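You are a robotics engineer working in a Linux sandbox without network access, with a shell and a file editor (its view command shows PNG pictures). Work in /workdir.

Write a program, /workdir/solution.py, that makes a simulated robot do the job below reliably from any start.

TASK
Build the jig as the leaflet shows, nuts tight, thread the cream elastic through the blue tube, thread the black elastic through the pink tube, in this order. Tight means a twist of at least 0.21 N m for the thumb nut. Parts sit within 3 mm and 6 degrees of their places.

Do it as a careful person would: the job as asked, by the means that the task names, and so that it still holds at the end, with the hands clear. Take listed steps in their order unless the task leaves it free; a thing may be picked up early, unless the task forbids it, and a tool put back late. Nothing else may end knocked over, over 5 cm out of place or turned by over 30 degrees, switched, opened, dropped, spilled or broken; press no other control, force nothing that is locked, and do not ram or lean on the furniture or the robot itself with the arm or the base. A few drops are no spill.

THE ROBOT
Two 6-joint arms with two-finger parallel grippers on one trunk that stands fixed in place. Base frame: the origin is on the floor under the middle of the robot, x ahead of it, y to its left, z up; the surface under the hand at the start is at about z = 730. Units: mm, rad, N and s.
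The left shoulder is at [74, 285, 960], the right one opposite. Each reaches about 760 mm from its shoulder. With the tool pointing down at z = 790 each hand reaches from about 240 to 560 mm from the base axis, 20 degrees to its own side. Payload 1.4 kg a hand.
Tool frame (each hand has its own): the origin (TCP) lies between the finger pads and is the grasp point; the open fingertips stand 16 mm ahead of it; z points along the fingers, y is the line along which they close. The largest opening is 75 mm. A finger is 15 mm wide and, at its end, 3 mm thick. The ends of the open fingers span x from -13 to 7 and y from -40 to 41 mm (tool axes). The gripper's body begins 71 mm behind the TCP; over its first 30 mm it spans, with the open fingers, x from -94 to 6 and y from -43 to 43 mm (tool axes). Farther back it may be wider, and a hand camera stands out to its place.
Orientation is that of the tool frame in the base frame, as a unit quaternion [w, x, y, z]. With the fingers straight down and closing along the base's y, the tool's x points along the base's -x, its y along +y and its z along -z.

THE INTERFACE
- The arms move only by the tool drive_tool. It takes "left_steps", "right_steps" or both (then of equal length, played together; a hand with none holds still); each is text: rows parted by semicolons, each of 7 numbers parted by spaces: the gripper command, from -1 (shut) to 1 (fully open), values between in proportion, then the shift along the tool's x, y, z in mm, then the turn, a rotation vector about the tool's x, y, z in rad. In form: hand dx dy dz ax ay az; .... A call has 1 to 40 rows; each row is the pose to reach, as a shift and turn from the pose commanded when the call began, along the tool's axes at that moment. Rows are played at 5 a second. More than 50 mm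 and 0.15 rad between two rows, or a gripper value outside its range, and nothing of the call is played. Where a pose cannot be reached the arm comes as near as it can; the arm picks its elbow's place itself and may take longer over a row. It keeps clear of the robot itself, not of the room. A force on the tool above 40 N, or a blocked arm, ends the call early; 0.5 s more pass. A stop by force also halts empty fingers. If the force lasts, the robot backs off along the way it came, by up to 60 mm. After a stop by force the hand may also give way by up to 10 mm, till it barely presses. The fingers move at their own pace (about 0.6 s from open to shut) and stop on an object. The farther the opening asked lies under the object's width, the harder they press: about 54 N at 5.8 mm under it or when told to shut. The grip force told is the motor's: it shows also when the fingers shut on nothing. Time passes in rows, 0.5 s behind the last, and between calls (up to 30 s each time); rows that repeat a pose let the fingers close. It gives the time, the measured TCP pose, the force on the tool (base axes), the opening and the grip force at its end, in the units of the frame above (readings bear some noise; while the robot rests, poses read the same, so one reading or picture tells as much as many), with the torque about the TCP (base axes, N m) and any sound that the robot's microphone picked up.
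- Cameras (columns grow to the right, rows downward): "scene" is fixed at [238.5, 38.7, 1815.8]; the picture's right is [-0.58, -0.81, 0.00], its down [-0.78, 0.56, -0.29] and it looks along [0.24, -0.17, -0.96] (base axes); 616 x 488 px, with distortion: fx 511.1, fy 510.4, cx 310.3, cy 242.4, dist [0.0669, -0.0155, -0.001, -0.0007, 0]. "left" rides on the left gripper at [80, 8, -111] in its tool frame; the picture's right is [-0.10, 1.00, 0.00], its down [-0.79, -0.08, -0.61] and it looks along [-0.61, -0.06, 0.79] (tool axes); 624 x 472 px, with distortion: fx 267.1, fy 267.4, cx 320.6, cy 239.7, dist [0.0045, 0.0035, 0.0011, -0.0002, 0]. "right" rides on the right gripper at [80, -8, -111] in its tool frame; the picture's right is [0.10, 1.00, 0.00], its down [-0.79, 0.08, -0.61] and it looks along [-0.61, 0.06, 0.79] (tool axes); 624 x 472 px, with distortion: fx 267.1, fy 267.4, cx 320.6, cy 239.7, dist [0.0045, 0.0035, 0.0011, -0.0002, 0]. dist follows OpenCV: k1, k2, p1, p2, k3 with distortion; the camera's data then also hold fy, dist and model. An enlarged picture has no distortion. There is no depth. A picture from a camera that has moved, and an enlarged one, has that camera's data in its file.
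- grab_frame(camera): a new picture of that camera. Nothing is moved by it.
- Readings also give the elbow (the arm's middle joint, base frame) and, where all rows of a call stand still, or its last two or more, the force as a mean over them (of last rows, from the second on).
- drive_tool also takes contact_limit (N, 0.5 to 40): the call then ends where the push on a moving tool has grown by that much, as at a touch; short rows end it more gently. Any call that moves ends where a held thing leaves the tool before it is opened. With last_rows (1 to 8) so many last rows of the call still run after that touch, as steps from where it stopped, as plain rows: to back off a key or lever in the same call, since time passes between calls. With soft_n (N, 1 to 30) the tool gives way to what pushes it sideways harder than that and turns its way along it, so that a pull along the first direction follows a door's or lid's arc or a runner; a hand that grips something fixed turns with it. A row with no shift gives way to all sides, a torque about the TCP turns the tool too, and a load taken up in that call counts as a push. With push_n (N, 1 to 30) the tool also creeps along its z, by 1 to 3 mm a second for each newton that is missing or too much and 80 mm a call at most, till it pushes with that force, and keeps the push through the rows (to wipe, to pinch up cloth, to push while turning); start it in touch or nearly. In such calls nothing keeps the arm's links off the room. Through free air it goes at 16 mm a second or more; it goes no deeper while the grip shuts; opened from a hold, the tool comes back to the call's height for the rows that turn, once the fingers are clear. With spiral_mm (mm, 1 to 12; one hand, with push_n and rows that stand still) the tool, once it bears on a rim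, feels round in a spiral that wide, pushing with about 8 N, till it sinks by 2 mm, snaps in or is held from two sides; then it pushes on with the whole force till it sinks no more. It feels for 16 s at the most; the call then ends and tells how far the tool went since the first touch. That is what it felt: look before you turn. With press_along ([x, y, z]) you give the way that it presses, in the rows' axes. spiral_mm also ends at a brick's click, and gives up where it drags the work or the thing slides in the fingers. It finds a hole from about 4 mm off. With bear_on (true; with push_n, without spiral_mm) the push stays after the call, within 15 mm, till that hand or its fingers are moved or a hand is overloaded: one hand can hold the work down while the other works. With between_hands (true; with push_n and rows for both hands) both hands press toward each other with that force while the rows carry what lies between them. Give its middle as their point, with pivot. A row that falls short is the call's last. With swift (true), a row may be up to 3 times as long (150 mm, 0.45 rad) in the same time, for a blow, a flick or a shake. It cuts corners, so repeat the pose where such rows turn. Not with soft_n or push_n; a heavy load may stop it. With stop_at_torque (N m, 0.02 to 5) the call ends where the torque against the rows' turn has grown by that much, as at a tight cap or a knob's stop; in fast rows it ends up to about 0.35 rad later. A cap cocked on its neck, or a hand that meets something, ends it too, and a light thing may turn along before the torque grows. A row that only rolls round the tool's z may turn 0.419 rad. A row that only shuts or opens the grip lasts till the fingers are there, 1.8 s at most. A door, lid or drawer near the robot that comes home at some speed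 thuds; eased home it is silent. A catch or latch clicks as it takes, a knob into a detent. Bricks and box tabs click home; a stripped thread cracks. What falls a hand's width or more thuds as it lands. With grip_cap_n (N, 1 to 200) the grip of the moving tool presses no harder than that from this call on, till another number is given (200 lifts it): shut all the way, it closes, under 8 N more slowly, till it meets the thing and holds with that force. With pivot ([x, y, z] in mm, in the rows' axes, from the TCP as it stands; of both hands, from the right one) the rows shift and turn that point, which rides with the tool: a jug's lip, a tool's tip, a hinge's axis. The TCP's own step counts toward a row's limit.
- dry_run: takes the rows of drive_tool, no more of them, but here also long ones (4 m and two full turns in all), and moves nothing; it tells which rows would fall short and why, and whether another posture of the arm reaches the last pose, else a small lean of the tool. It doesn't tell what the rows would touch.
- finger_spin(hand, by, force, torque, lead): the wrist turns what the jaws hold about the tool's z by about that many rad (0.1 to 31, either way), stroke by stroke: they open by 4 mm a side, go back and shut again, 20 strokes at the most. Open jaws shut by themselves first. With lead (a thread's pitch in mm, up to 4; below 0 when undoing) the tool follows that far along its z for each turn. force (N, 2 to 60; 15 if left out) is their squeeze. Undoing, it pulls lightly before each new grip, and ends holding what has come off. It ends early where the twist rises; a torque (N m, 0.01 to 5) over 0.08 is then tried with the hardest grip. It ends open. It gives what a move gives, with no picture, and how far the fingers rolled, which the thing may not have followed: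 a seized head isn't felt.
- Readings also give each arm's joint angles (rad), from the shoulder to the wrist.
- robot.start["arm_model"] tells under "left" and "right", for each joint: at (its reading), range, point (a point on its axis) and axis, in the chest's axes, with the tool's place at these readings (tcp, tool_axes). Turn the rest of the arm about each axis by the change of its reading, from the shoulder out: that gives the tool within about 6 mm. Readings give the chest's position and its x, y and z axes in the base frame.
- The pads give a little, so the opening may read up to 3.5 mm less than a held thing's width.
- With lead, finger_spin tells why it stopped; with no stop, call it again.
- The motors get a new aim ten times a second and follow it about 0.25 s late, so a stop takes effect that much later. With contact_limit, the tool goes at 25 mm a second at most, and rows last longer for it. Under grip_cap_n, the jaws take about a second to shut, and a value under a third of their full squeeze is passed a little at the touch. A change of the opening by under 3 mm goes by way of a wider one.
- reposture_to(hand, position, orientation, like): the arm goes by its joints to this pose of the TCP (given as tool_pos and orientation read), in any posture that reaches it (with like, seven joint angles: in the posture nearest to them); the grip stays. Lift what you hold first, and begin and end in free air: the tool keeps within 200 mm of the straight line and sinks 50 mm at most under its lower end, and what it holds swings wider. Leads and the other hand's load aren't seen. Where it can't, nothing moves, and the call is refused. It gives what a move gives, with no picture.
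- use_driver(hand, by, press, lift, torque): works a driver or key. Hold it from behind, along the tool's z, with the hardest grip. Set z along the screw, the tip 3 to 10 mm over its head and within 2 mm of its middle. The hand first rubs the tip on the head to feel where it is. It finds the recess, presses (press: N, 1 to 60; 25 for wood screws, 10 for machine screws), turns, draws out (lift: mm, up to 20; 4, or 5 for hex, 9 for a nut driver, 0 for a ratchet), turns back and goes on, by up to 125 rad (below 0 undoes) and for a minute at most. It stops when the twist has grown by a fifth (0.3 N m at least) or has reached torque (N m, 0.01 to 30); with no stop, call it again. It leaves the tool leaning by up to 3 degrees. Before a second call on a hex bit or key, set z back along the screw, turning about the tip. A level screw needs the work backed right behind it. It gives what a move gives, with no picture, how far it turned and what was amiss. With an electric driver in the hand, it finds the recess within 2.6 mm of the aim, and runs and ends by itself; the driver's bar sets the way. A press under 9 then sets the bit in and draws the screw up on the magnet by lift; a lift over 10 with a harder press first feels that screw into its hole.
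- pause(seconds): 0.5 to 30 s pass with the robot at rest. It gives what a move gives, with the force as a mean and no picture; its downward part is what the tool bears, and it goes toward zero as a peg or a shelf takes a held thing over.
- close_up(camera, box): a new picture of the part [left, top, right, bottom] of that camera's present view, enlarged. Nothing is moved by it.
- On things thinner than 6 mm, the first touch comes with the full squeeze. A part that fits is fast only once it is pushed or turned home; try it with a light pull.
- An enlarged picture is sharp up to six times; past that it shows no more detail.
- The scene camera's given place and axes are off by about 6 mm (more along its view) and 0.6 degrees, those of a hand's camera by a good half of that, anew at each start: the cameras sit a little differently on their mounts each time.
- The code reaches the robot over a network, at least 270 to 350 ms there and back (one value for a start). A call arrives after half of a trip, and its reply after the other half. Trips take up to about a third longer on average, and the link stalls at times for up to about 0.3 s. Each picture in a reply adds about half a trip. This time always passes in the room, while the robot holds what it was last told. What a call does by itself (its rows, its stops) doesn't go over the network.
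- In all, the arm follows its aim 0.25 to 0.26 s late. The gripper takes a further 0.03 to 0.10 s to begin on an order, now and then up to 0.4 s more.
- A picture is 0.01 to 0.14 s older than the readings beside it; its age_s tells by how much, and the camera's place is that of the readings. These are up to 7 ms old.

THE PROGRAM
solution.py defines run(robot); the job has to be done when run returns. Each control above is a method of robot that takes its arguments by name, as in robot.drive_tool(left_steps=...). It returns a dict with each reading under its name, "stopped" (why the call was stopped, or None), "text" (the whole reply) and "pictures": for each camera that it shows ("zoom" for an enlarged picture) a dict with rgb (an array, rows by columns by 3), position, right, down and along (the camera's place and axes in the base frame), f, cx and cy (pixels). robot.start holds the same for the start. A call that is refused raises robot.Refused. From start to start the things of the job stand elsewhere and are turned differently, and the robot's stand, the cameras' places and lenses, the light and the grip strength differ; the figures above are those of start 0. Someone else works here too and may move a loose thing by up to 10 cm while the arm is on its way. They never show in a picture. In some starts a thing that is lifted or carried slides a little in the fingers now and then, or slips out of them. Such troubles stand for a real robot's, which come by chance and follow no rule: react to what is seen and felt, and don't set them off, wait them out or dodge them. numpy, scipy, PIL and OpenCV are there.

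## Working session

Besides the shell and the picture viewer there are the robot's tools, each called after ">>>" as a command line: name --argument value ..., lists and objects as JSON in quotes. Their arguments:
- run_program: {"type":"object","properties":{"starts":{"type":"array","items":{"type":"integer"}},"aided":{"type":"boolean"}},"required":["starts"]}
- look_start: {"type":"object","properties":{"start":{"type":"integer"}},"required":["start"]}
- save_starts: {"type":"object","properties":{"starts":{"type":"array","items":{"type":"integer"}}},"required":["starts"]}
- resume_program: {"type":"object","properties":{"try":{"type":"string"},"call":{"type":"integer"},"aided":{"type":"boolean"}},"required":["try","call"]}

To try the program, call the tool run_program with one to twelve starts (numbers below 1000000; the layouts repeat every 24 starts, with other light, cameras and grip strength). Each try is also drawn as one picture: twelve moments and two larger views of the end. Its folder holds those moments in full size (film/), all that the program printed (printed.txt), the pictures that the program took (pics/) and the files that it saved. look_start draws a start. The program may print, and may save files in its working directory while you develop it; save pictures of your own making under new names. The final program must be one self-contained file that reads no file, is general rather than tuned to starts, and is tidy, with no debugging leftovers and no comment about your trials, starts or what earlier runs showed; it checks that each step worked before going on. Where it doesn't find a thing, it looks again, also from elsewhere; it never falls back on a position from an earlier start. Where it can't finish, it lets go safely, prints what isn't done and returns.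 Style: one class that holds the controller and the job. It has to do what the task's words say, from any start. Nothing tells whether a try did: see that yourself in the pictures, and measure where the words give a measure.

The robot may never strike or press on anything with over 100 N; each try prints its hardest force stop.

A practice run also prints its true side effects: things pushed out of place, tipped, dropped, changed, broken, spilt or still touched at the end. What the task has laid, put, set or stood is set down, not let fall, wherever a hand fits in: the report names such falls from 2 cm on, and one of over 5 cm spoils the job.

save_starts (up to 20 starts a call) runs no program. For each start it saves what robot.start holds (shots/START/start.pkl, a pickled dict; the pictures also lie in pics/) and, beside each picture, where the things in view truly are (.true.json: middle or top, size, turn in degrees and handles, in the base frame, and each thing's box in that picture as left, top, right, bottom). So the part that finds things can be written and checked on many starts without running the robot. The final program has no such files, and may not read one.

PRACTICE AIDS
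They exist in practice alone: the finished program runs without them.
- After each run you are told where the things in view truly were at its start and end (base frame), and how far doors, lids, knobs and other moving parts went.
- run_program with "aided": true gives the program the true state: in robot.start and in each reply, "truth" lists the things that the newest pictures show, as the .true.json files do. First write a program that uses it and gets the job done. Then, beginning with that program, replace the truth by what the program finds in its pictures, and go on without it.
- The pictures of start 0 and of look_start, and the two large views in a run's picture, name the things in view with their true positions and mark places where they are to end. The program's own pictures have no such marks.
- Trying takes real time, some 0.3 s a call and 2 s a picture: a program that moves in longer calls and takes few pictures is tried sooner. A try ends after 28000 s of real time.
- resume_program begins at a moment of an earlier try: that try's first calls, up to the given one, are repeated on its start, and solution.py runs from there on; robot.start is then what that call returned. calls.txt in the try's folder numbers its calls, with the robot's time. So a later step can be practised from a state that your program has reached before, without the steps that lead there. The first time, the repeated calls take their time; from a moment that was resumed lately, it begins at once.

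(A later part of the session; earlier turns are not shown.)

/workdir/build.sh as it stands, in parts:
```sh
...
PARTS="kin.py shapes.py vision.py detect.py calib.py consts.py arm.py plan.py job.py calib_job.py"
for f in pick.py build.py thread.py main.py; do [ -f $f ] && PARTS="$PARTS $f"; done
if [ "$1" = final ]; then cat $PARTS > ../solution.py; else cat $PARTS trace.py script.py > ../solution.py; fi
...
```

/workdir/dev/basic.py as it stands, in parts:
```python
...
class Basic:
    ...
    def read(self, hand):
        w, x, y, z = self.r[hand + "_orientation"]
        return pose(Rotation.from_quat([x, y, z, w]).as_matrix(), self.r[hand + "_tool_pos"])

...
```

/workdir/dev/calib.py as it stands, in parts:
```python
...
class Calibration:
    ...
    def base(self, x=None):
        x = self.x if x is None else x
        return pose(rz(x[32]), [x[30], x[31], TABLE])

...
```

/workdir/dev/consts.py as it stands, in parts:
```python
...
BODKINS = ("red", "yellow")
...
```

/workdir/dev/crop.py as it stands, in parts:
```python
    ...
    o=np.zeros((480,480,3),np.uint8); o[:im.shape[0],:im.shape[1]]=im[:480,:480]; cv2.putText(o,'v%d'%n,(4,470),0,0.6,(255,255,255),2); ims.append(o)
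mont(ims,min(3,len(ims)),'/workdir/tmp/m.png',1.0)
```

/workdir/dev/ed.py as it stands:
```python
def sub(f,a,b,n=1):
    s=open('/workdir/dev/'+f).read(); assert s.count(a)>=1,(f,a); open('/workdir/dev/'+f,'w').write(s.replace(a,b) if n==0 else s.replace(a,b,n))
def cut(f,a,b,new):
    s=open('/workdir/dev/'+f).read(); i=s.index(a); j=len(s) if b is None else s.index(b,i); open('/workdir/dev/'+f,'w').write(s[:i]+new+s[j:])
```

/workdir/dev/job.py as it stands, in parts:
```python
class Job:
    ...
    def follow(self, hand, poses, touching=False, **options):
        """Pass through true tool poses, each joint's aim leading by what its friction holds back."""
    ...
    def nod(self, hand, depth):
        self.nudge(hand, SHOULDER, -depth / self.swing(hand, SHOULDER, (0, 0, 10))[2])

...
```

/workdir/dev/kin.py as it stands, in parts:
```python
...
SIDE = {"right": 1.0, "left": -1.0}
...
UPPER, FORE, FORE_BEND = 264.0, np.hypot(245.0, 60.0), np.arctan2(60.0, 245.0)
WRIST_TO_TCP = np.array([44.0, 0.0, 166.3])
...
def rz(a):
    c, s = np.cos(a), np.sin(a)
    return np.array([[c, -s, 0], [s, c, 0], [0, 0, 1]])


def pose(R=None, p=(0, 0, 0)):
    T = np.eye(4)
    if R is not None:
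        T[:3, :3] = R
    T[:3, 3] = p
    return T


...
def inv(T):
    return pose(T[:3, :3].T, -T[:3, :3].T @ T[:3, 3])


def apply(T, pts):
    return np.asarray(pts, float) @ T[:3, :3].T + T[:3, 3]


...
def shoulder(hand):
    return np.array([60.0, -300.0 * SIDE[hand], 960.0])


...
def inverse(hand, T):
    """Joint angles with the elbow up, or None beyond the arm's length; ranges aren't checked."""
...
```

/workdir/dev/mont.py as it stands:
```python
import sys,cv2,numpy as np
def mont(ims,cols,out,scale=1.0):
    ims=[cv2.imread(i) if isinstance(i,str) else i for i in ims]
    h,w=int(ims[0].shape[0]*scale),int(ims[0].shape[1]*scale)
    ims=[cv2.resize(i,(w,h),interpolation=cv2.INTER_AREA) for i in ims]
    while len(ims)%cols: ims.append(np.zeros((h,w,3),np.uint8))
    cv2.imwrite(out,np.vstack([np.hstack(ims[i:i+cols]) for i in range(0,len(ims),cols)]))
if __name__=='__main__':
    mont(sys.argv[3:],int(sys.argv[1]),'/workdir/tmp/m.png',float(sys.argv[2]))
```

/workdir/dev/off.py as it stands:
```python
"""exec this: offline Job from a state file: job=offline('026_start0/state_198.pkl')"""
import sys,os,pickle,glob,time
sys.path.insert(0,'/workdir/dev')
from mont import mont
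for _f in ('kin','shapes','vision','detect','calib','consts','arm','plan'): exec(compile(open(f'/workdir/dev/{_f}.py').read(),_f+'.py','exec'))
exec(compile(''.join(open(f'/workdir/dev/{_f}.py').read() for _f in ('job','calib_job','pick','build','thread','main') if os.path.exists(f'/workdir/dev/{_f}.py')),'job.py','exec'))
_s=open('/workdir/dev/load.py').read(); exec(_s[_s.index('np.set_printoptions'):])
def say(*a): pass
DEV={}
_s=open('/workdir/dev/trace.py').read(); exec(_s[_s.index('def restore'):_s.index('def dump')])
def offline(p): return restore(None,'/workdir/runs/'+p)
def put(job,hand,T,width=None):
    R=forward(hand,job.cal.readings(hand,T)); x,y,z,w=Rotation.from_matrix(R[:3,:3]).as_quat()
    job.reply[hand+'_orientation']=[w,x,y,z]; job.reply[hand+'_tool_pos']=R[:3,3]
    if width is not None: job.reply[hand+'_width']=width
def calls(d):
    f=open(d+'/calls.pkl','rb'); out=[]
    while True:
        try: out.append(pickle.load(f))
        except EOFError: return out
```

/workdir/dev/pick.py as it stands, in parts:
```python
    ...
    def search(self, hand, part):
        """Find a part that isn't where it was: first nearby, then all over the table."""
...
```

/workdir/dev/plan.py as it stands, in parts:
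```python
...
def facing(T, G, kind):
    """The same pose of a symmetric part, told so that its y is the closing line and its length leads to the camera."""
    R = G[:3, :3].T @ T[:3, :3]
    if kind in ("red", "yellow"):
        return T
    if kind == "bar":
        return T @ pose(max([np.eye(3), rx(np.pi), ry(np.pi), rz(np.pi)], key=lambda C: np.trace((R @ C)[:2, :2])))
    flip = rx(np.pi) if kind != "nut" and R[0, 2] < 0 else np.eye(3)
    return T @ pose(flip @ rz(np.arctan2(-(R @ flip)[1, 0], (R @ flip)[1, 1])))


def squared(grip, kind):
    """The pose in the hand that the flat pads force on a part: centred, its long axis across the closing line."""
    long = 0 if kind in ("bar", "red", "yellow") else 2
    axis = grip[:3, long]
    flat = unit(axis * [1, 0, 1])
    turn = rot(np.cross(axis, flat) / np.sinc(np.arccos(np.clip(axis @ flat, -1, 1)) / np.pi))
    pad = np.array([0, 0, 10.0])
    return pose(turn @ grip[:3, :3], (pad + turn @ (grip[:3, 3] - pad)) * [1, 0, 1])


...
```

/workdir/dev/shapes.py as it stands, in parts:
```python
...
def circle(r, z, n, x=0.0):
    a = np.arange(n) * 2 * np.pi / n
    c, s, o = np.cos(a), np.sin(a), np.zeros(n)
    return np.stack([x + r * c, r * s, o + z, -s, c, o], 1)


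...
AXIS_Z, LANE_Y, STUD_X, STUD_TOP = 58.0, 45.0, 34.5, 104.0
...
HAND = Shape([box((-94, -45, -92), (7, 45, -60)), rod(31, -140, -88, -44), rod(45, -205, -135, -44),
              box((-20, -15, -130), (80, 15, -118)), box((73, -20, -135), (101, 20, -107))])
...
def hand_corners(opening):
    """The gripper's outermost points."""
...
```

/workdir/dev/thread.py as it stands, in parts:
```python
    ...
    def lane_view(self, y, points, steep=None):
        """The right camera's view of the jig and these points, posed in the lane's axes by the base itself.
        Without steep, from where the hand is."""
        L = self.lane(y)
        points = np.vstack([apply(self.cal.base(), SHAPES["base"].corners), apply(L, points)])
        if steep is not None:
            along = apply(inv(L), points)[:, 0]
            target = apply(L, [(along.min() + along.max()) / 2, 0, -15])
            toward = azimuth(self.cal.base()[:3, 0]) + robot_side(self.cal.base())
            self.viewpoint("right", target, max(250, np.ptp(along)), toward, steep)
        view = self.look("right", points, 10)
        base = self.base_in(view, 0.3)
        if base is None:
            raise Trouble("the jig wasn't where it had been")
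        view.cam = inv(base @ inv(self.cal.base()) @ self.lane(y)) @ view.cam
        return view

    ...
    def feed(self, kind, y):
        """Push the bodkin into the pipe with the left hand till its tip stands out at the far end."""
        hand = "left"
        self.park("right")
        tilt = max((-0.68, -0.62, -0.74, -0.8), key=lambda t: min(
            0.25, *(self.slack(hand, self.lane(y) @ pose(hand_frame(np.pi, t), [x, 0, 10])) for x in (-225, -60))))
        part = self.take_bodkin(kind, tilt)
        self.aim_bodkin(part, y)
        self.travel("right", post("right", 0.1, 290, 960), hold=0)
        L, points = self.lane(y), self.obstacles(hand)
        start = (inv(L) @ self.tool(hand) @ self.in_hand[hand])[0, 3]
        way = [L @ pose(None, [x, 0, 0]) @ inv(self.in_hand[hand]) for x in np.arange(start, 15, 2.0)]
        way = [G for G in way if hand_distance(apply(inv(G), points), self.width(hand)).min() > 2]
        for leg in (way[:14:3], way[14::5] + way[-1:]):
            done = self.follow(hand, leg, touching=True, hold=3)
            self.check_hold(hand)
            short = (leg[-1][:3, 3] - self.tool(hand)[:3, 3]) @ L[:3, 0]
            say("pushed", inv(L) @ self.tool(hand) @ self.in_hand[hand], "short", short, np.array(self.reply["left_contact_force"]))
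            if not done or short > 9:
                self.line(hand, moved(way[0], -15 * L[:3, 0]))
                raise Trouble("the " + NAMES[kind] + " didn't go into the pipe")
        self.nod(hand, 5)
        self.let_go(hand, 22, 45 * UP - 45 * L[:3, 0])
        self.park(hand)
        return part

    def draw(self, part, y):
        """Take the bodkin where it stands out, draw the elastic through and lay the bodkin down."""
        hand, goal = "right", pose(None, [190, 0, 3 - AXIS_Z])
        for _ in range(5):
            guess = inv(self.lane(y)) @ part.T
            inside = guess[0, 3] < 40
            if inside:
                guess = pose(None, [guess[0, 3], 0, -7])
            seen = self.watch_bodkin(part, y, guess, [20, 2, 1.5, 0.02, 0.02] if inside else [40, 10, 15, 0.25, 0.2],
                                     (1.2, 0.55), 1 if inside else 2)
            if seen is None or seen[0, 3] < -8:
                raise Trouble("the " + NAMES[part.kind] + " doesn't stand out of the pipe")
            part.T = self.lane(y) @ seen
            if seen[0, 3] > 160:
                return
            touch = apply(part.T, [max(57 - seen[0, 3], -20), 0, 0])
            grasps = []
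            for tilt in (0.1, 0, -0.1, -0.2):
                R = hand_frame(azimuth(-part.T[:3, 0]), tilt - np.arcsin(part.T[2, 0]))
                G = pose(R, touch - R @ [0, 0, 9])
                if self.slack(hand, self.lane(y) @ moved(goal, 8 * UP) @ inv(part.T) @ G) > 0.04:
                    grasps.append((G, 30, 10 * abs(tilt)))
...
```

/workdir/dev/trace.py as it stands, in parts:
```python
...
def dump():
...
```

>>> run_program --starts '[0,1]'

```text
start 0: the program ran to its end; ended at 217 s after 522 calls; force stops 0; side effects: none; picture: runs/029_start0/film.png
truly, at the start (base frame, mm): jig base middle [534.0, -174.0, 782.0], turned -151.0 degrees; bunched blue tube middle [587.0, -451.0, 754.0], turned -43.0 degrees; guide pipe middle [247.0, -346.0, 774.0], turned -130.0 degrees; clamp bar middle [340.0, -414.0, 736.0], turned -99.0 degrees; bunched pink tube middle [327.0, -129.0, 754.0], turned -94.0 degrees; guide pipe middle [534.0, -318.0, 774.0], turned -155.0 degrees; clamp bar middle [311.0, -485.0, 736.0], turned 121.0 degrees; thumb nut middle [442.0, -593.0, 738.0], turned -88.0 degrees; thumb nut middle [408.0, -327.0, 738.0], turned 112.0 degrees; cream elastic middle [367.0, 186.0, 732.0]; blue tube top [587.0, -451.0, 754.0], turned -43.0 degrees; black elastic middle [459.0, 275.0, 731.0]; pink tube top [327.0, -129.0, 754.0], turned -94.0 degrees; bodkin middle [303.0, 64.0, 732.0], turned -108.0 degrees; bodkin middle [461.0, 136.0, 732.0], turned -80.0 degrees
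truly, at the end (base frame, mm): jig base middle [534.0, -174.0, 782.0], turned -151.0 degrees; bunched blue tube middle [587.0, -451.0, 754.0], turned -43.0 degrees; guide pipe middle [247.0, -346.0, 774.0], turned -130.0 degrees; clamp bar middle [340.0, -414.0, 736.0], turned -99.0 degrees; bunched pink tube middle [327.0, -129.0, 754.0], turned -94.0 degrees; guide pipe middle [534.0, -318.0, 774.0], turned -155.0 degrees; clamp bar middle [311.0, -485.0, 736.0], turned 121.0 degrees; thumb nut middle [442.0, -593.0, 738.0], turned -88.0 degrees; thumb nut middle [408.0, -327.0, 738.0], turned 112.0 degrees; cream elastic middle [367.0, 186.0, 732.0]; blue tube top [587.0, -451.0, 754.0], turned -43.0 degrees; black elastic middle [459.0, 275.0, 731.0]; pink tube top [327.0, -129.0, 754.0], turned -94.0 degrees; bodkin middle [461.0, 136.0, 732.0], turned -80.0 degrees; bodkin middle [303.0, 64.0, 732.0], turned -108.0 degrees

start 1: the program ran to its end; ended at 186 s after 522 calls; force stops 0; side effects: none; picture: runs/029_start1/film.png
truly, at the start (base frame, mm): jig base middle [516.0, -152.0, 782.0], turned 83.0 degrees; bunched blue tube middle [399.0, -437.0, 754.0], turned 166.0 degrees; guide pipe middle [517.0, -313.0, 774.0], turned 157.0 degrees; clamp bar middle [705.0, -375.0, 736.0], turned -150.0 degrees; bunched pink tube middle [432.0, -343.0, 754.0], turned -30.0 degrees; guide pipe middle [417.0, -574.0, 774.0], turned -44.0 degrees; clamp bar middle [594.0, -488.0, 736.0], turned -68.0 degrees; thumb nut middle [682.0, -133.0, 738.0], turned 172.0 degrees; thumb nut middle [608.0, -302.0, 738.0], turned 50.0 degrees; cream elastic middle [421.0, 253.0, 732.0]; blue tube top [399.0, -437.0, 754.0], turned 166.0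 degrees; black elastic middle [600.0, 189.0, 732.0]; pink tube top [432.0, -343.0, 754.0], turned -30.0 degrees; bodkin middle [410.0, 115.0, 732.0], turned -85.0 degrees; bodkin middle [559.0, 56.0, 732.0], turned -98.0 degrees
truly, at the end (base frame, mm): jig base middle [516.0, -152.0, 782.0], turned 83.0 degrees; bunched blue tube middle [399.0, -437.0, 754.0], turned 166.0 degrees; guide pipe middle [517.0, -313.0, 774.0], turned 157.0 degrees; clamp bar middle [705.0, -375.0, 736.0], turned -150.0 degrees; bunched pink tube middle [432.0, -343.0, 754.0], turned -30.0 degrees; guide pipe middle [417.0, -574.0, 774.0], turned -44.0 degrees; clamp bar middle [594.0, -488.0, 736.0], turned -68.0 degrees; thumb nut middle [682.0, -133.0, 738.0], turned 172.0 degrees; thumb nut middle [608.0, -302.0, 738.0], turned 50.0 degrees; cream elastic middle [421.0, 253.0, 732.0]; blue tube top [399.0, -437.0, 754.0], turned 166.0 degrees; black elastic middle [600.0, 189.0, 732.0]; pink tube top [432.0, -343.0, 754.0], turned -30.0 degrees; bodkin middle [410.0, 115.0, 732.0], turned -85.0 degrees
```

```bash
cd /workdir/dev; grep -n '"red", "yellow"' *.py | cut -c1-140; python3 - <<'E'
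from ed import *
sub('plan.py','if kind in ("red", "yellow"):','if kind in BODKINS:')
sub('plan.py','kind in ("bar", "red", "yellow")','kind in ("bar", *BODKINS)')
sub('thread.py','''        way = [L @ pose(None, [x, 0, 0]) @ inv(self.in_hand[hand]) for x in np.arange(start, 15, 2.0)]''','''        way = [L @ pose(None, [x, 0, -1.5]) @ inv(self.in_hand[hand]) for x in np.arange(start, 12, 2.0)]''')
sub('thread.py','''        for leg in (way[:14:3], way[14::5] + way[-1:]):
            done = self.follow(hand, leg, touching=True, hold=3)''','''        for leg in np.array_split(way, 5):
            done = self.follow(hand, leg[::-4][::-1], hold=3)''')
sub('thread.py','''        self.nod(hand, 5)
''','''        self.nod(hand, 4)
''')
sub('thread.py','pose(None, [190, 0, 3 - AXIS_Z])','pose(None, [182, 0, 3 - AXIS_Z])')
sub('thread.py','if seen[0, 3] > 160:','if seen[0, 3] > 155:')
sub('thread.py','''            along = apply(inv(L), points)[:, 0]
            target = apply(L, [(along.min() + along.max()) / 2, 0, -15])''','''            along, across = apply(inv(L), points)[:, 0], apply(inv(L), self.cal.base()[:3, 3])[1]
            target = apply(L, [(along.min() + along.max()) / 2, across, -15])''')
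E
cd ..; tail -3 runs/029_start0/log.txt | cut -c1-200; python3 - <<'E'
import pickle,re,collections
c=collections.Counter()
for s in (0,1):
    for o in pickle.load(open(f'/workdir/runs/029_start{s}/dry.pkl','rb')):
        c[re.sub(r'-?[\d.]+','N',o[3].split('\n')[0])[:330]]+=1
for k,v in c.most_common(9): print(v,k)
E
```

```text
build.py:8:        yaw = 0.008 if part.kind in ("bar", "red", "yellow") else 1e-3
consts.py:6:BODKINS = ("red", "yellow")
detect.py:87:    if kind not in ("bar", "red", "yellow"):
plan.py:11:    if kind in ("red", "yellow"):
plan.py:21:    long = 0 if kind in ("bar", "red", "yellow") else 2
   5.2 #2  END cpu 8
   5.2 #2 
   5.2 #2  base [0.0 0.0 730.0|z 0.00 0.00 1.00] 0.00 x [0. 0. 0. 0. 0. 0.] [0. 0. 0.]
845 every row is in reach
30 right hand would fall short: row N (row N: the arm would meet the robot's body; short by N mm and N rad; no clear posture reaches the last pose from here; it does with the tool turned by [N, N, N] rad about the base axes)
26 left hand would fall short: row N (row N: the arm would meet the robot's body; short by N mm and N rad; no clear posture reaches the last pose from here; it does with the tool turned by [N, N, N] rad about the base axes)
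15 right hand would fall short: row N, N (row N: the arm would meet the robot's body; short by N mm and N rad; no clear posture reaches the last pose from here; it does with the tool turned by [N, N, N] rad about the base axes)
15 left hand would fall short: row N, N (row N: the arm would meet the robot's body; short by N mm and N rad; no clear posture reaches the last pose from here; it does with the tool turned by [N, N, N] rad about the base axes)
13 left hand would fall short: row N (row N: the arm would meet the robot's body; short by N mm and N rad; no clear posture reaches the last pose from here)
11 right hand would fall short: row N, N (row N: the arm would meet the robot's body; short by N mm and N rad; no clear posture reaches the last pose from here)
11 left hand would fall short: row N, N (row N: the arm would meet the robot's body; short by N mm and N rad; no clear posture reaches the last pose from here)
11 left hand would fall short: row N, N, N (row N: the arm would meet the robot's body; short by N mm and N rad; no clear posture reaches the last pose from here; it does with the tool turned by [N, N, N] rad about the base axes)
```

```bash
cd /workdir; cat > tmp/body.py <<'E'
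exec(open('/workdir/dev/off.py').read())
import re
D=[]
for s in (0,1):
    for hand,T,n,text,_,path in pickle.load(open(f'/workdir/runs/029_start{s}/dry.pkl','rb')):
        m=re.search(r'\(row (\d+): ([^;]*); short by ([\d.]+) mm',text)
        if m is None: D+=[(hand,P,0,0,s) for P in path[-3:]]
        else:
            k=int(m.group(1))-1
            D+=[(hand,P,0,0,s) for P in path[max(k-3,0):k]]
            if 'body' in m.group(2): D.append((hand,path[k],1,float(m.group(3)),s))
y=np.array([d[2] for d in D]); print(len(D),y.sum())
def seg(p,a,b):
    t=np.clip((p-a)@(b-a)/((b-a)@(b-a)),0,1); return np.linalg.norm(p-a-t[:,None]*(b-a),axis=1)
rows=[]
for hand,P,l,sh,s in D:
    q=inverse(hand,P); S=shoulder(hand); yaw=rz(SIDE[hand]*q[0])
    a=S+yaw@[20,0,0]; e=a+yaw@[UPPER*np.sin(q[1]),0,UPPER*np.cos(q[1])]
    w=P[:3,3]-P[:3,:3]@WRIST_TO_TCP
    C=apply(P,hand_corners(37)); cam=C[-8:]; fing=C[:-24]; body=C[-24:-8]
    r=lambda p:np.hypot(*(p-S)[:,:2].T).min()
    rows.append([seg(cam,a,e).min(),seg(fing,a,e).min(),seg(body,a,e).min(),seg(cam,e,w).min(),r(cam),r(fing),r(body),cam[:,0].min(),fing[:,0].min(),*q,P[2,3]])
X=np.array(rows); names='camU finU bodU camF camR finR bodR camX finX q0 q1 q2 q3 q4 q5 z'.split()
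left=y==1
for it in range(5):
    best=None
    for j in range(X.shape[1]):
        for sg in (1,-1):
            for th in np.unique(sg*X[left,j]):
                hit=sg*X[:,j]<=th; sc=(hit&left).sum()-0.7*(hit&(y==0)).sum()
                if best is None or sc>best[0]: best=(sc,j,sg,th,hit)
    print(names[best[1]],'<=' if best[2]>0 else '>=',best[2]*best[3],'pos',(best[4]&left).sum(),'neg',(best[4]&(y==0)).sum()); left&=~best[4]
    if not left.any(): break
np.set_printoptions(precision=2)
print(names); print(X[left][:14].round(1))
pickle.dump((D,X,y),open('/workdir/tmp/body.pkl','wb'))
E
python3 tmp/body.py
```

```text
3308 188
camU <= 40.62182421106558 pos 33 neg 13
bodU <= 57.361783650382 pos 6 neg 4
q0 >= 1.7056069695536704 pos 2 neg 0
q4 >= 2.6566106658238833 pos 1 neg 0
q2 >= 2.955143575962536 pos 4 neg 5
['camU', 'finU', 'bodU', 'camF', 'camR', 'finR', 'bodR', 'camX', 'finX', 'q0', 'q1', 'q2', 'q3', 'q4', 'q5', 'z']
[[ 46.5 152.9 123.6 121.6  53.4 149.5 133.1 109.1 158.5  -0.9  -0.3   2.7   0.4   1.2   0.2 837.1]
 [154.4 120.5 121.3 112.5 179.8 125.9 129.8 183.4 151.5   0.1   0.3   2.4   1.    1.3   1.1 846.7]
 [230.1 175.4 133.6 125.4 231.9 177.7 153.6 110.6 167.5   0.9  -0.    2.6   0.4   2.1   1.8 801.3]
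 [110.9 183.8 171.2 122.  102.4 125.1 145.7 162.  158.7  -0.4   0.6   2.4   0.6   1.8   0.5 750.6]
 [ 78.1 139.1 126.1 119.2  88.7 119.9 121.8 145.8 165.3   0.5   0.1   2.6   0.6   1.7  -0.5 802.8]
 [179.1 118.3 119.  125.4 196.1 129.1 132.5 250.9  96.6  -0.7  -0.1   2.4   1.1   1.9   1.7 861.6]
 [127.7 206.7 131.4 125.4 105.1 196.9 151.8 137.5 245.   -0.6   0.    2.7   0.    1.2  -0.4 795.3]
 [ 80.4 103.  101.2  98.7  97.9 105.1 108.4 151.  164.7   0.4   0.1   2.5   0.9   2.   -0.5 856.2]
 [ 87.4 127.1  81.9 125.4  80.2 123.7  83.6  70.8 176.4   0.7  -0.5   2.8   0.4   2.    0.7 836. ]
 [ 92.7 170.  170.4 100.3 126.6 152.6 169.4 155.9 153.5   1.    0.4   2.2   1.    1.8  -0.3 826.8]
 [118.8 148.6 143.  108.8 141.1 114.4 119.5 201.1 170.5   0.6   0.6   2.4   0.8   2.   -0.7 793. ]
 [266.5 194.8 192.5 125.4 272.7 196.9 208.5  61.7 130.4   1.1   0.5   2.1   1.1   2.    1.8 810.4]
 [205.1 190.3 169.7 125.4 178.2 161.7 162.1 159.3 211.5   0.5   0.3   2.5   0.5   2.2   1.4 773.9]
 [ 80.9 169.1 170.   93.  124.8 135.7 177.7  73.7 102.7  -1.1   0.5   2.1   1.1   1.4  -0.2 831.7]]
```

```bash
cd /workdir; cat > tmp/body2.py <<'E'
exec(open('/workdir/dev/off.py').read())
D,X,y=pickle.load(open('/workdir/tmp/body.pkl','rb'))
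names='camU finU bodU camF camR finR bodR camX finX q0 q1 q2 q3 q4 q5 z'.split()
ex=[]
for hand,P,l,sh,s in D:
    S=shoulder(hand); ex.append([np.hypot(*(P[:2,3]-S[:2])),np.linalg.norm(P[:3,3]-S),P[0,3],np.linalg.norm(P[:3,3]-P[:3,:3]@WRIST_TO_TCP-S),abs(P[1,3])])
X=np.c_[X,ex,X[:,11]+X[:,12]]; names+=['tcpR','tcpD','tcpX','wrD','absY','q2+q3']
pairs=[('tcpR','z'),('q2','q3'),('tcpX','absY'),('camU','tcpD'),('q4','q5'),('wrD','camR')]
ims=[]
for a,b in pairs:
    u,v=X[:,names.index(a)],X[:,names.index(b)]; im=np.full((400,420,3),255,np.uint8)
    for l in (0,1):
        for i in np.where(y==l)[0]:
            cv2.circle(im,(int(10+400*(u[i]-u.min())/np.ptp(u)),int(370-360*(v[i]-v.min())/np.ptp(v))),2 if l else 1,(0,0,255) if l else (160,160,160),-1)
    cv2.putText(im,'%s %.1f..%.1f  %s %.1f..%.1f'%(a,u.min(),u.max(),b,v.min(),v.max()),(5,392),0,0.5,(0,0,0),1); ims.append(im)
cv2.imwrite('/workdir/tmp/m.png',np.vstack([np.hstack(ims[:3]),np.hstack(ims[3:])]))
print(np.percentile([d[3] for d in D if d[2]],[10,50,90]))
E
python3 tmp/body2.py
```

```text
[ 5.  12.  23.3]
```

View /workdir/tmp/m.png

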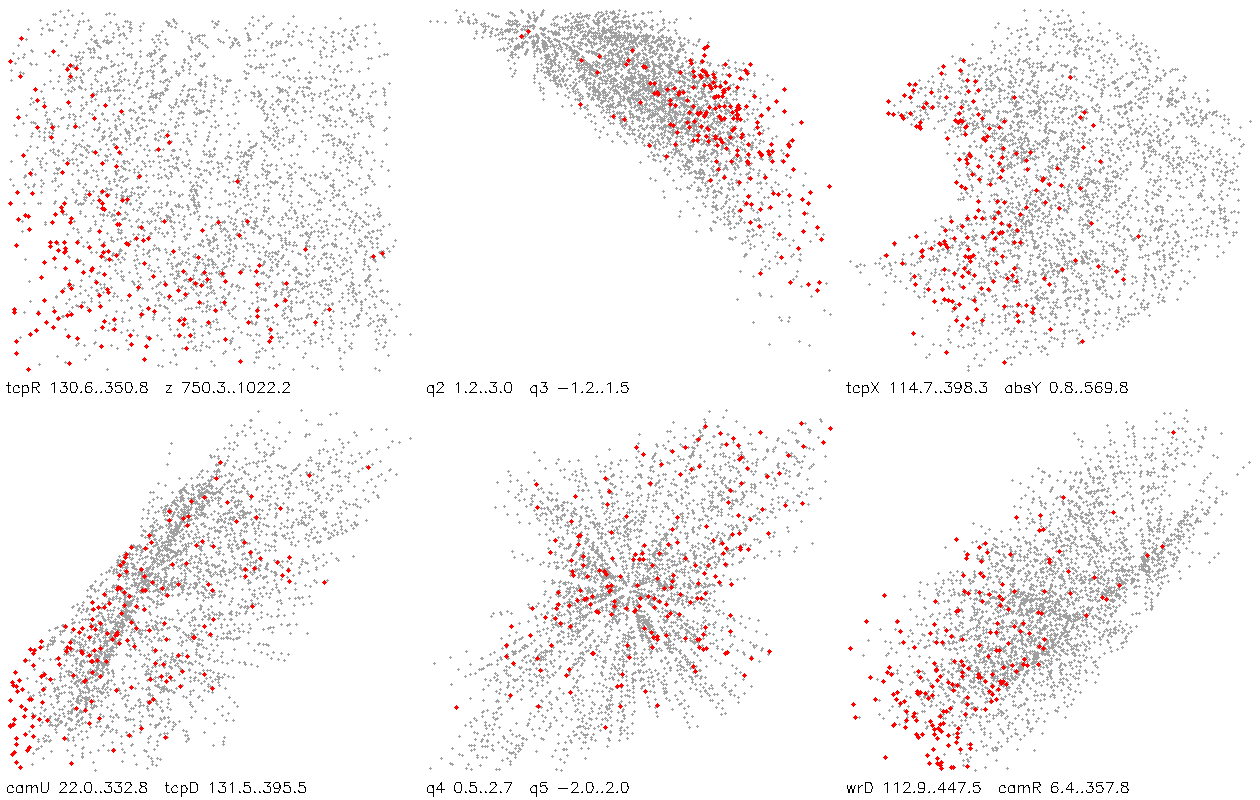

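```bash
cd /workdir; cat > tmp/body3.py <<'E'
exec(open('/workdir/dev/off.py').read())
D,X,y=pickle.load(open('/workdir/tmp/body.pkl','rb'))
loc=np.vstack([hand_corners(37),HAND.cloud[::max(1,len(HAND.cloud)//150)]]); print(len(loc))
C=np.array([apply(d[1],loc) for d in D]); S=np.array([shoulder(d[0]) for d in D])
R=np.hypot(C[...,0]-S[:,None,0],C[...,1]-S[:,None,1]); Z=C[...,2]; Xc=C[...,0]
up=np.minimum(X[:,0],X[:,2]-15)
def model(p):
    box=np.maximum(Xc-p[0],np.maximum(Z-p[1],p[2]-Z)).min(1)
    cyl=np.maximum(R-p[3],np.maximum(Z-p[4],p[1]-Z)).min(1)
    return np.minimum(np.minimum(box,cyl),up-p[5]),box,cyl
def err(p):
    m=model(p)[0]; return (1/(1+np.exp(-m[y==1]/3))).sum()+(1/(1+np.exp(np.clip(m[y==0]/3,-50,50)))).sum()*0.7
rng=np.random.default_rng(0); p=np.array([140,900,860,70,1000,40.]); e=err(p)
for i in range(1500):
    q=p+rng.normal(size=6)*rng.choice([2,8,25])*(rng.random(6)<0.4); f=err(q)
    if f<e: p,e=q,f
m,box,cyl=model(p); print(p,e,'missed',(m[y==1]>0).sum(),'false',(m[y==0]<0).sum(),(box[y==1]<0).sum(),(cyl[y==1]<0).sum())
print(np.sort(m[y==1])[-30:].round()); print(np.sort(m[y==0])[:30].round())
for i in np.argsort(-m*(y==1))[:8]: print(D[i][0],D[i][1][:3,3],D[i][1][:3,2],X[i,9:15],D[i][3])
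E
python3 tmp/body3.py 2>&1 | grep -v Warn
```

```text
224
[171.72 854.38 814.5   54.01 977.22  37.08] 118.87586646418424 missed 43 false 83 113 17
[ 2.  3.  3.  3.  3.  3.  3.  4.  4.  4.  4.  4.  5.  5.  5.  5.  6.  6.  6.  7.  7.  8.  9.  9. 10. 17. 19. 19. 19. 19.]
[-20. -20. -20. -20. -20. -19. -19. -19. -19. -19. -19. -19. -19. -19. -18. -18. -18. -18. -18. -18. -18. -18. -18. -17. -17. -16. -16. -15. -14. -13.]
right [ 233.41 -221.39  868.55] [ 0.72 -0.16 -0.68] [ 0.88 -0.64  2.82  0.5   2.29  0.9 ] 6.0
left [165.62 188.58 926.23] [ 0.58 -0.06 -0.81] [ 1.77 -0.54  2.65  1.1   2.19 -0.97] 2.0
right [ 221.67 -218.86  835.96] [ 0.53 -0.08 -0.85] [ 0.69 -0.49  2.82  0.42  1.98  0.71] 6.0
left [227.55 229.82 885.  ] [ 0.75  0.31 -0.59] [ 1.06 -0.43  2.7   0.72  2.5   0.97] 6.0
left [216.97 240.55 846.31] [ 0.59  0.2  -0.78] [ 0.76 -0.6   2.84  0.53  2.16  0.84] 14.0
left [200.31 338.21 780.24] [-0.51  0.13 -0.85] [ 0.1   0.5   2.35  0.83  1.65 -1.15] 12.0
left [240.75 317.6  872.37] [ 0.26  0.1  -0.96] [-0.14 -0.4   2.57  0.69  1.63  0.41] 4.0
left [164.05 385.85 884.23] [-0.24  0.56 -0.79] [ 0.17 -0.02  2.55  1.02  2.11 -0.47] 12.0
```

```bash
cd /workdir; cat > tmp/body3.py <<'E'
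exec(open('/workdir/dev/off.py').read())
D,X,y=pickle.load(open('/workdir/tmp/body.pkl','rb'))
loc=hand_corners(37)
C=np.array([apply(d[1],loc) for d in D]); S=np.array([shoulder(d[0]) for d in D])
R=np.hypot(C[...,0]-S[:,None,0],C[...,1]-S[:,None,1]); Z=C[...,2]; Xc=C[...,0]; Y=np.abs(C[...,1])
up=np.minimum(X[:,0],X[:,2]-15); wr=np.array([np.linalg.norm(d[1][:3,3]-d[1][:3,:3]@WRIST_TO_TCP-shoulder(d[0])) for d in D])
def model(p):
    box=np.maximum(np.maximum(Xc-p[0],Y-p[7]),np.maximum(Z-p[1],p[2]-Z)).min(1)
    cyl=np.maximum(R-p[3],Z-p[4]).min(1)
    c2=np.maximum(np.maximum(R-p[8],Z-p[9]),p[10]-Z).min(1)
    return np.min([box,cyl,up-p[5],wr-p[6],c2],0),[box,cyl,up-p[5],wr-p[6],c2]
def err(p):
    m=model(p)[0]; return (1/(1+np.exp(np.clip(-m[y==1]/3,-50,50)))).sum()+(1/(1+np.exp(np.clip(m[y==0]/3,-50,50)))).sum()*0.6
best=None
for seed in range(3):
    rng=np.random.default_rng(seed); p=np.array([172,854,800,54,977,37.,130,500,110,900,830]); e=err(p)
    for i in range(2500):
        q=p+rng.normal(size=11)*rng.choice([2,8,30])*(rng.random(11)<0.25); f=err(q)
        if f<e: p,e=q,f
    m,parts=model(p); print(p,e,'missed',(m[y==1]>0).sum(),'false',(m[y==0]<0).sum(),[int((k[y==1]<0).sum()) for k in parts])
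    print(np.sort(m[y==1])[-12:].round(),np.sort(m[y==0])[:12].round())
E
python3 tmp/body3.py 2>&1 | grep -v Warn; grep -h "robot's body" runs/0*/log.txt | cut -c1-260 | head
```

```text
[174.38 856.34 794.77  55.4  977.76  37.97 135.82 435.24 107.36 818.21 875.44] 81.47838169961219 missed 32 false 46 [122, 19, 30, 6, 0]
[ 4.  4.  5.  6.  7.  7.  8.  8.  8.  8. 14. 17.] [-23. -16. -16. -15. -12. -12. -11. -10.  -9.  -9.  -9.  -8.]
[174.58 856.22 794.87  53.46 977.35  38.25 136.42 435.23  77.   868.83 827.29] 80.63322967546972 missed 31 false 49 [122, 17, 30, 6, 6]
[ 4.  4.  5.  5.  6.  7.  7.  8.  8. 10. 12. 17.] [-23. -16. -16. -15. -12. -12. -12. -10.  -9.  -9.  -8.  -8.]
[174.84 856.27 795.41  46.3  996.38  37.98 135.58 435.07 102.92 827.44 755.74] 81.67021377599038 missed 32 false 49 [123, 17, 30, 6, 4]
[ 4.  6.  6.  7.  7.  8.  8.  9. 10. 11. 14. 17.] [-23. -17. -16. -14. -12. -12. -11. -10.  -9.  -9.  -8.  -8.]
DRY -300 760 {'stopped': None, 'text': "right hand would fall short: row 8, 9, 10, 11 (row 8: the arm would meet the robot's body; short by 6.0 mm and 0.0 rad; no clear posture reaches the last pose from here)", 'right hand would fall short': "row 8, 9, 10, 11
DRY -150 760 right hand would fall short: row 10, 11 (row 10: the arm would meet the robot's body; short by 11.0 mm and 0.0 rad; no clear posture reaches the last pose from here)
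DRY -100 800 right hand would fall short: row 10, 11 (row 10: the arm would meet the robot's body; short by 12.0 mm and 0.0 rad; no clear posture reaches the last pose from here)
DRY 0 780 right hand would fall short: row 10, 11 (row 10: the arm would meet the robot's body; short by 11.0 mm and 0.0 rad; no clear posture reaches the last pose from here)
DRY -450 760 right hand would fall short: row 10, 11 (row 10: the arm would meet the robot's body; short by 11.0 mm and 0.0 rad; no clear posture reaches the last pose from here)
 433.6 #185         TEXT drive_tool right hand out of reach, approached as far as the arm can: row 15 (row 15: the arm would meet the robot's body; short by 31.0 mm and 0.0 rad)
 436.5 #187         TEXT drive_tool right hand out of reach, approached as far as the arm can: row 2 (row 2: the arm would meet the robot's body; short by 13.0 mm and 0.0 rad)
 441.6 #190       TEXT drive_tool right hand out of reach, approached as far as the arm can: row 4 (row 4: the arm would meet the robot's body; short by 8.0 mm and 0.0 rad)
 444.6 #192       TEXT drive_tool right hand out of reach, approached as far as the arm can: row 2 (row 2: the arm would meet the robot's body; short by 14.0 mm and 0.0 rad)
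```

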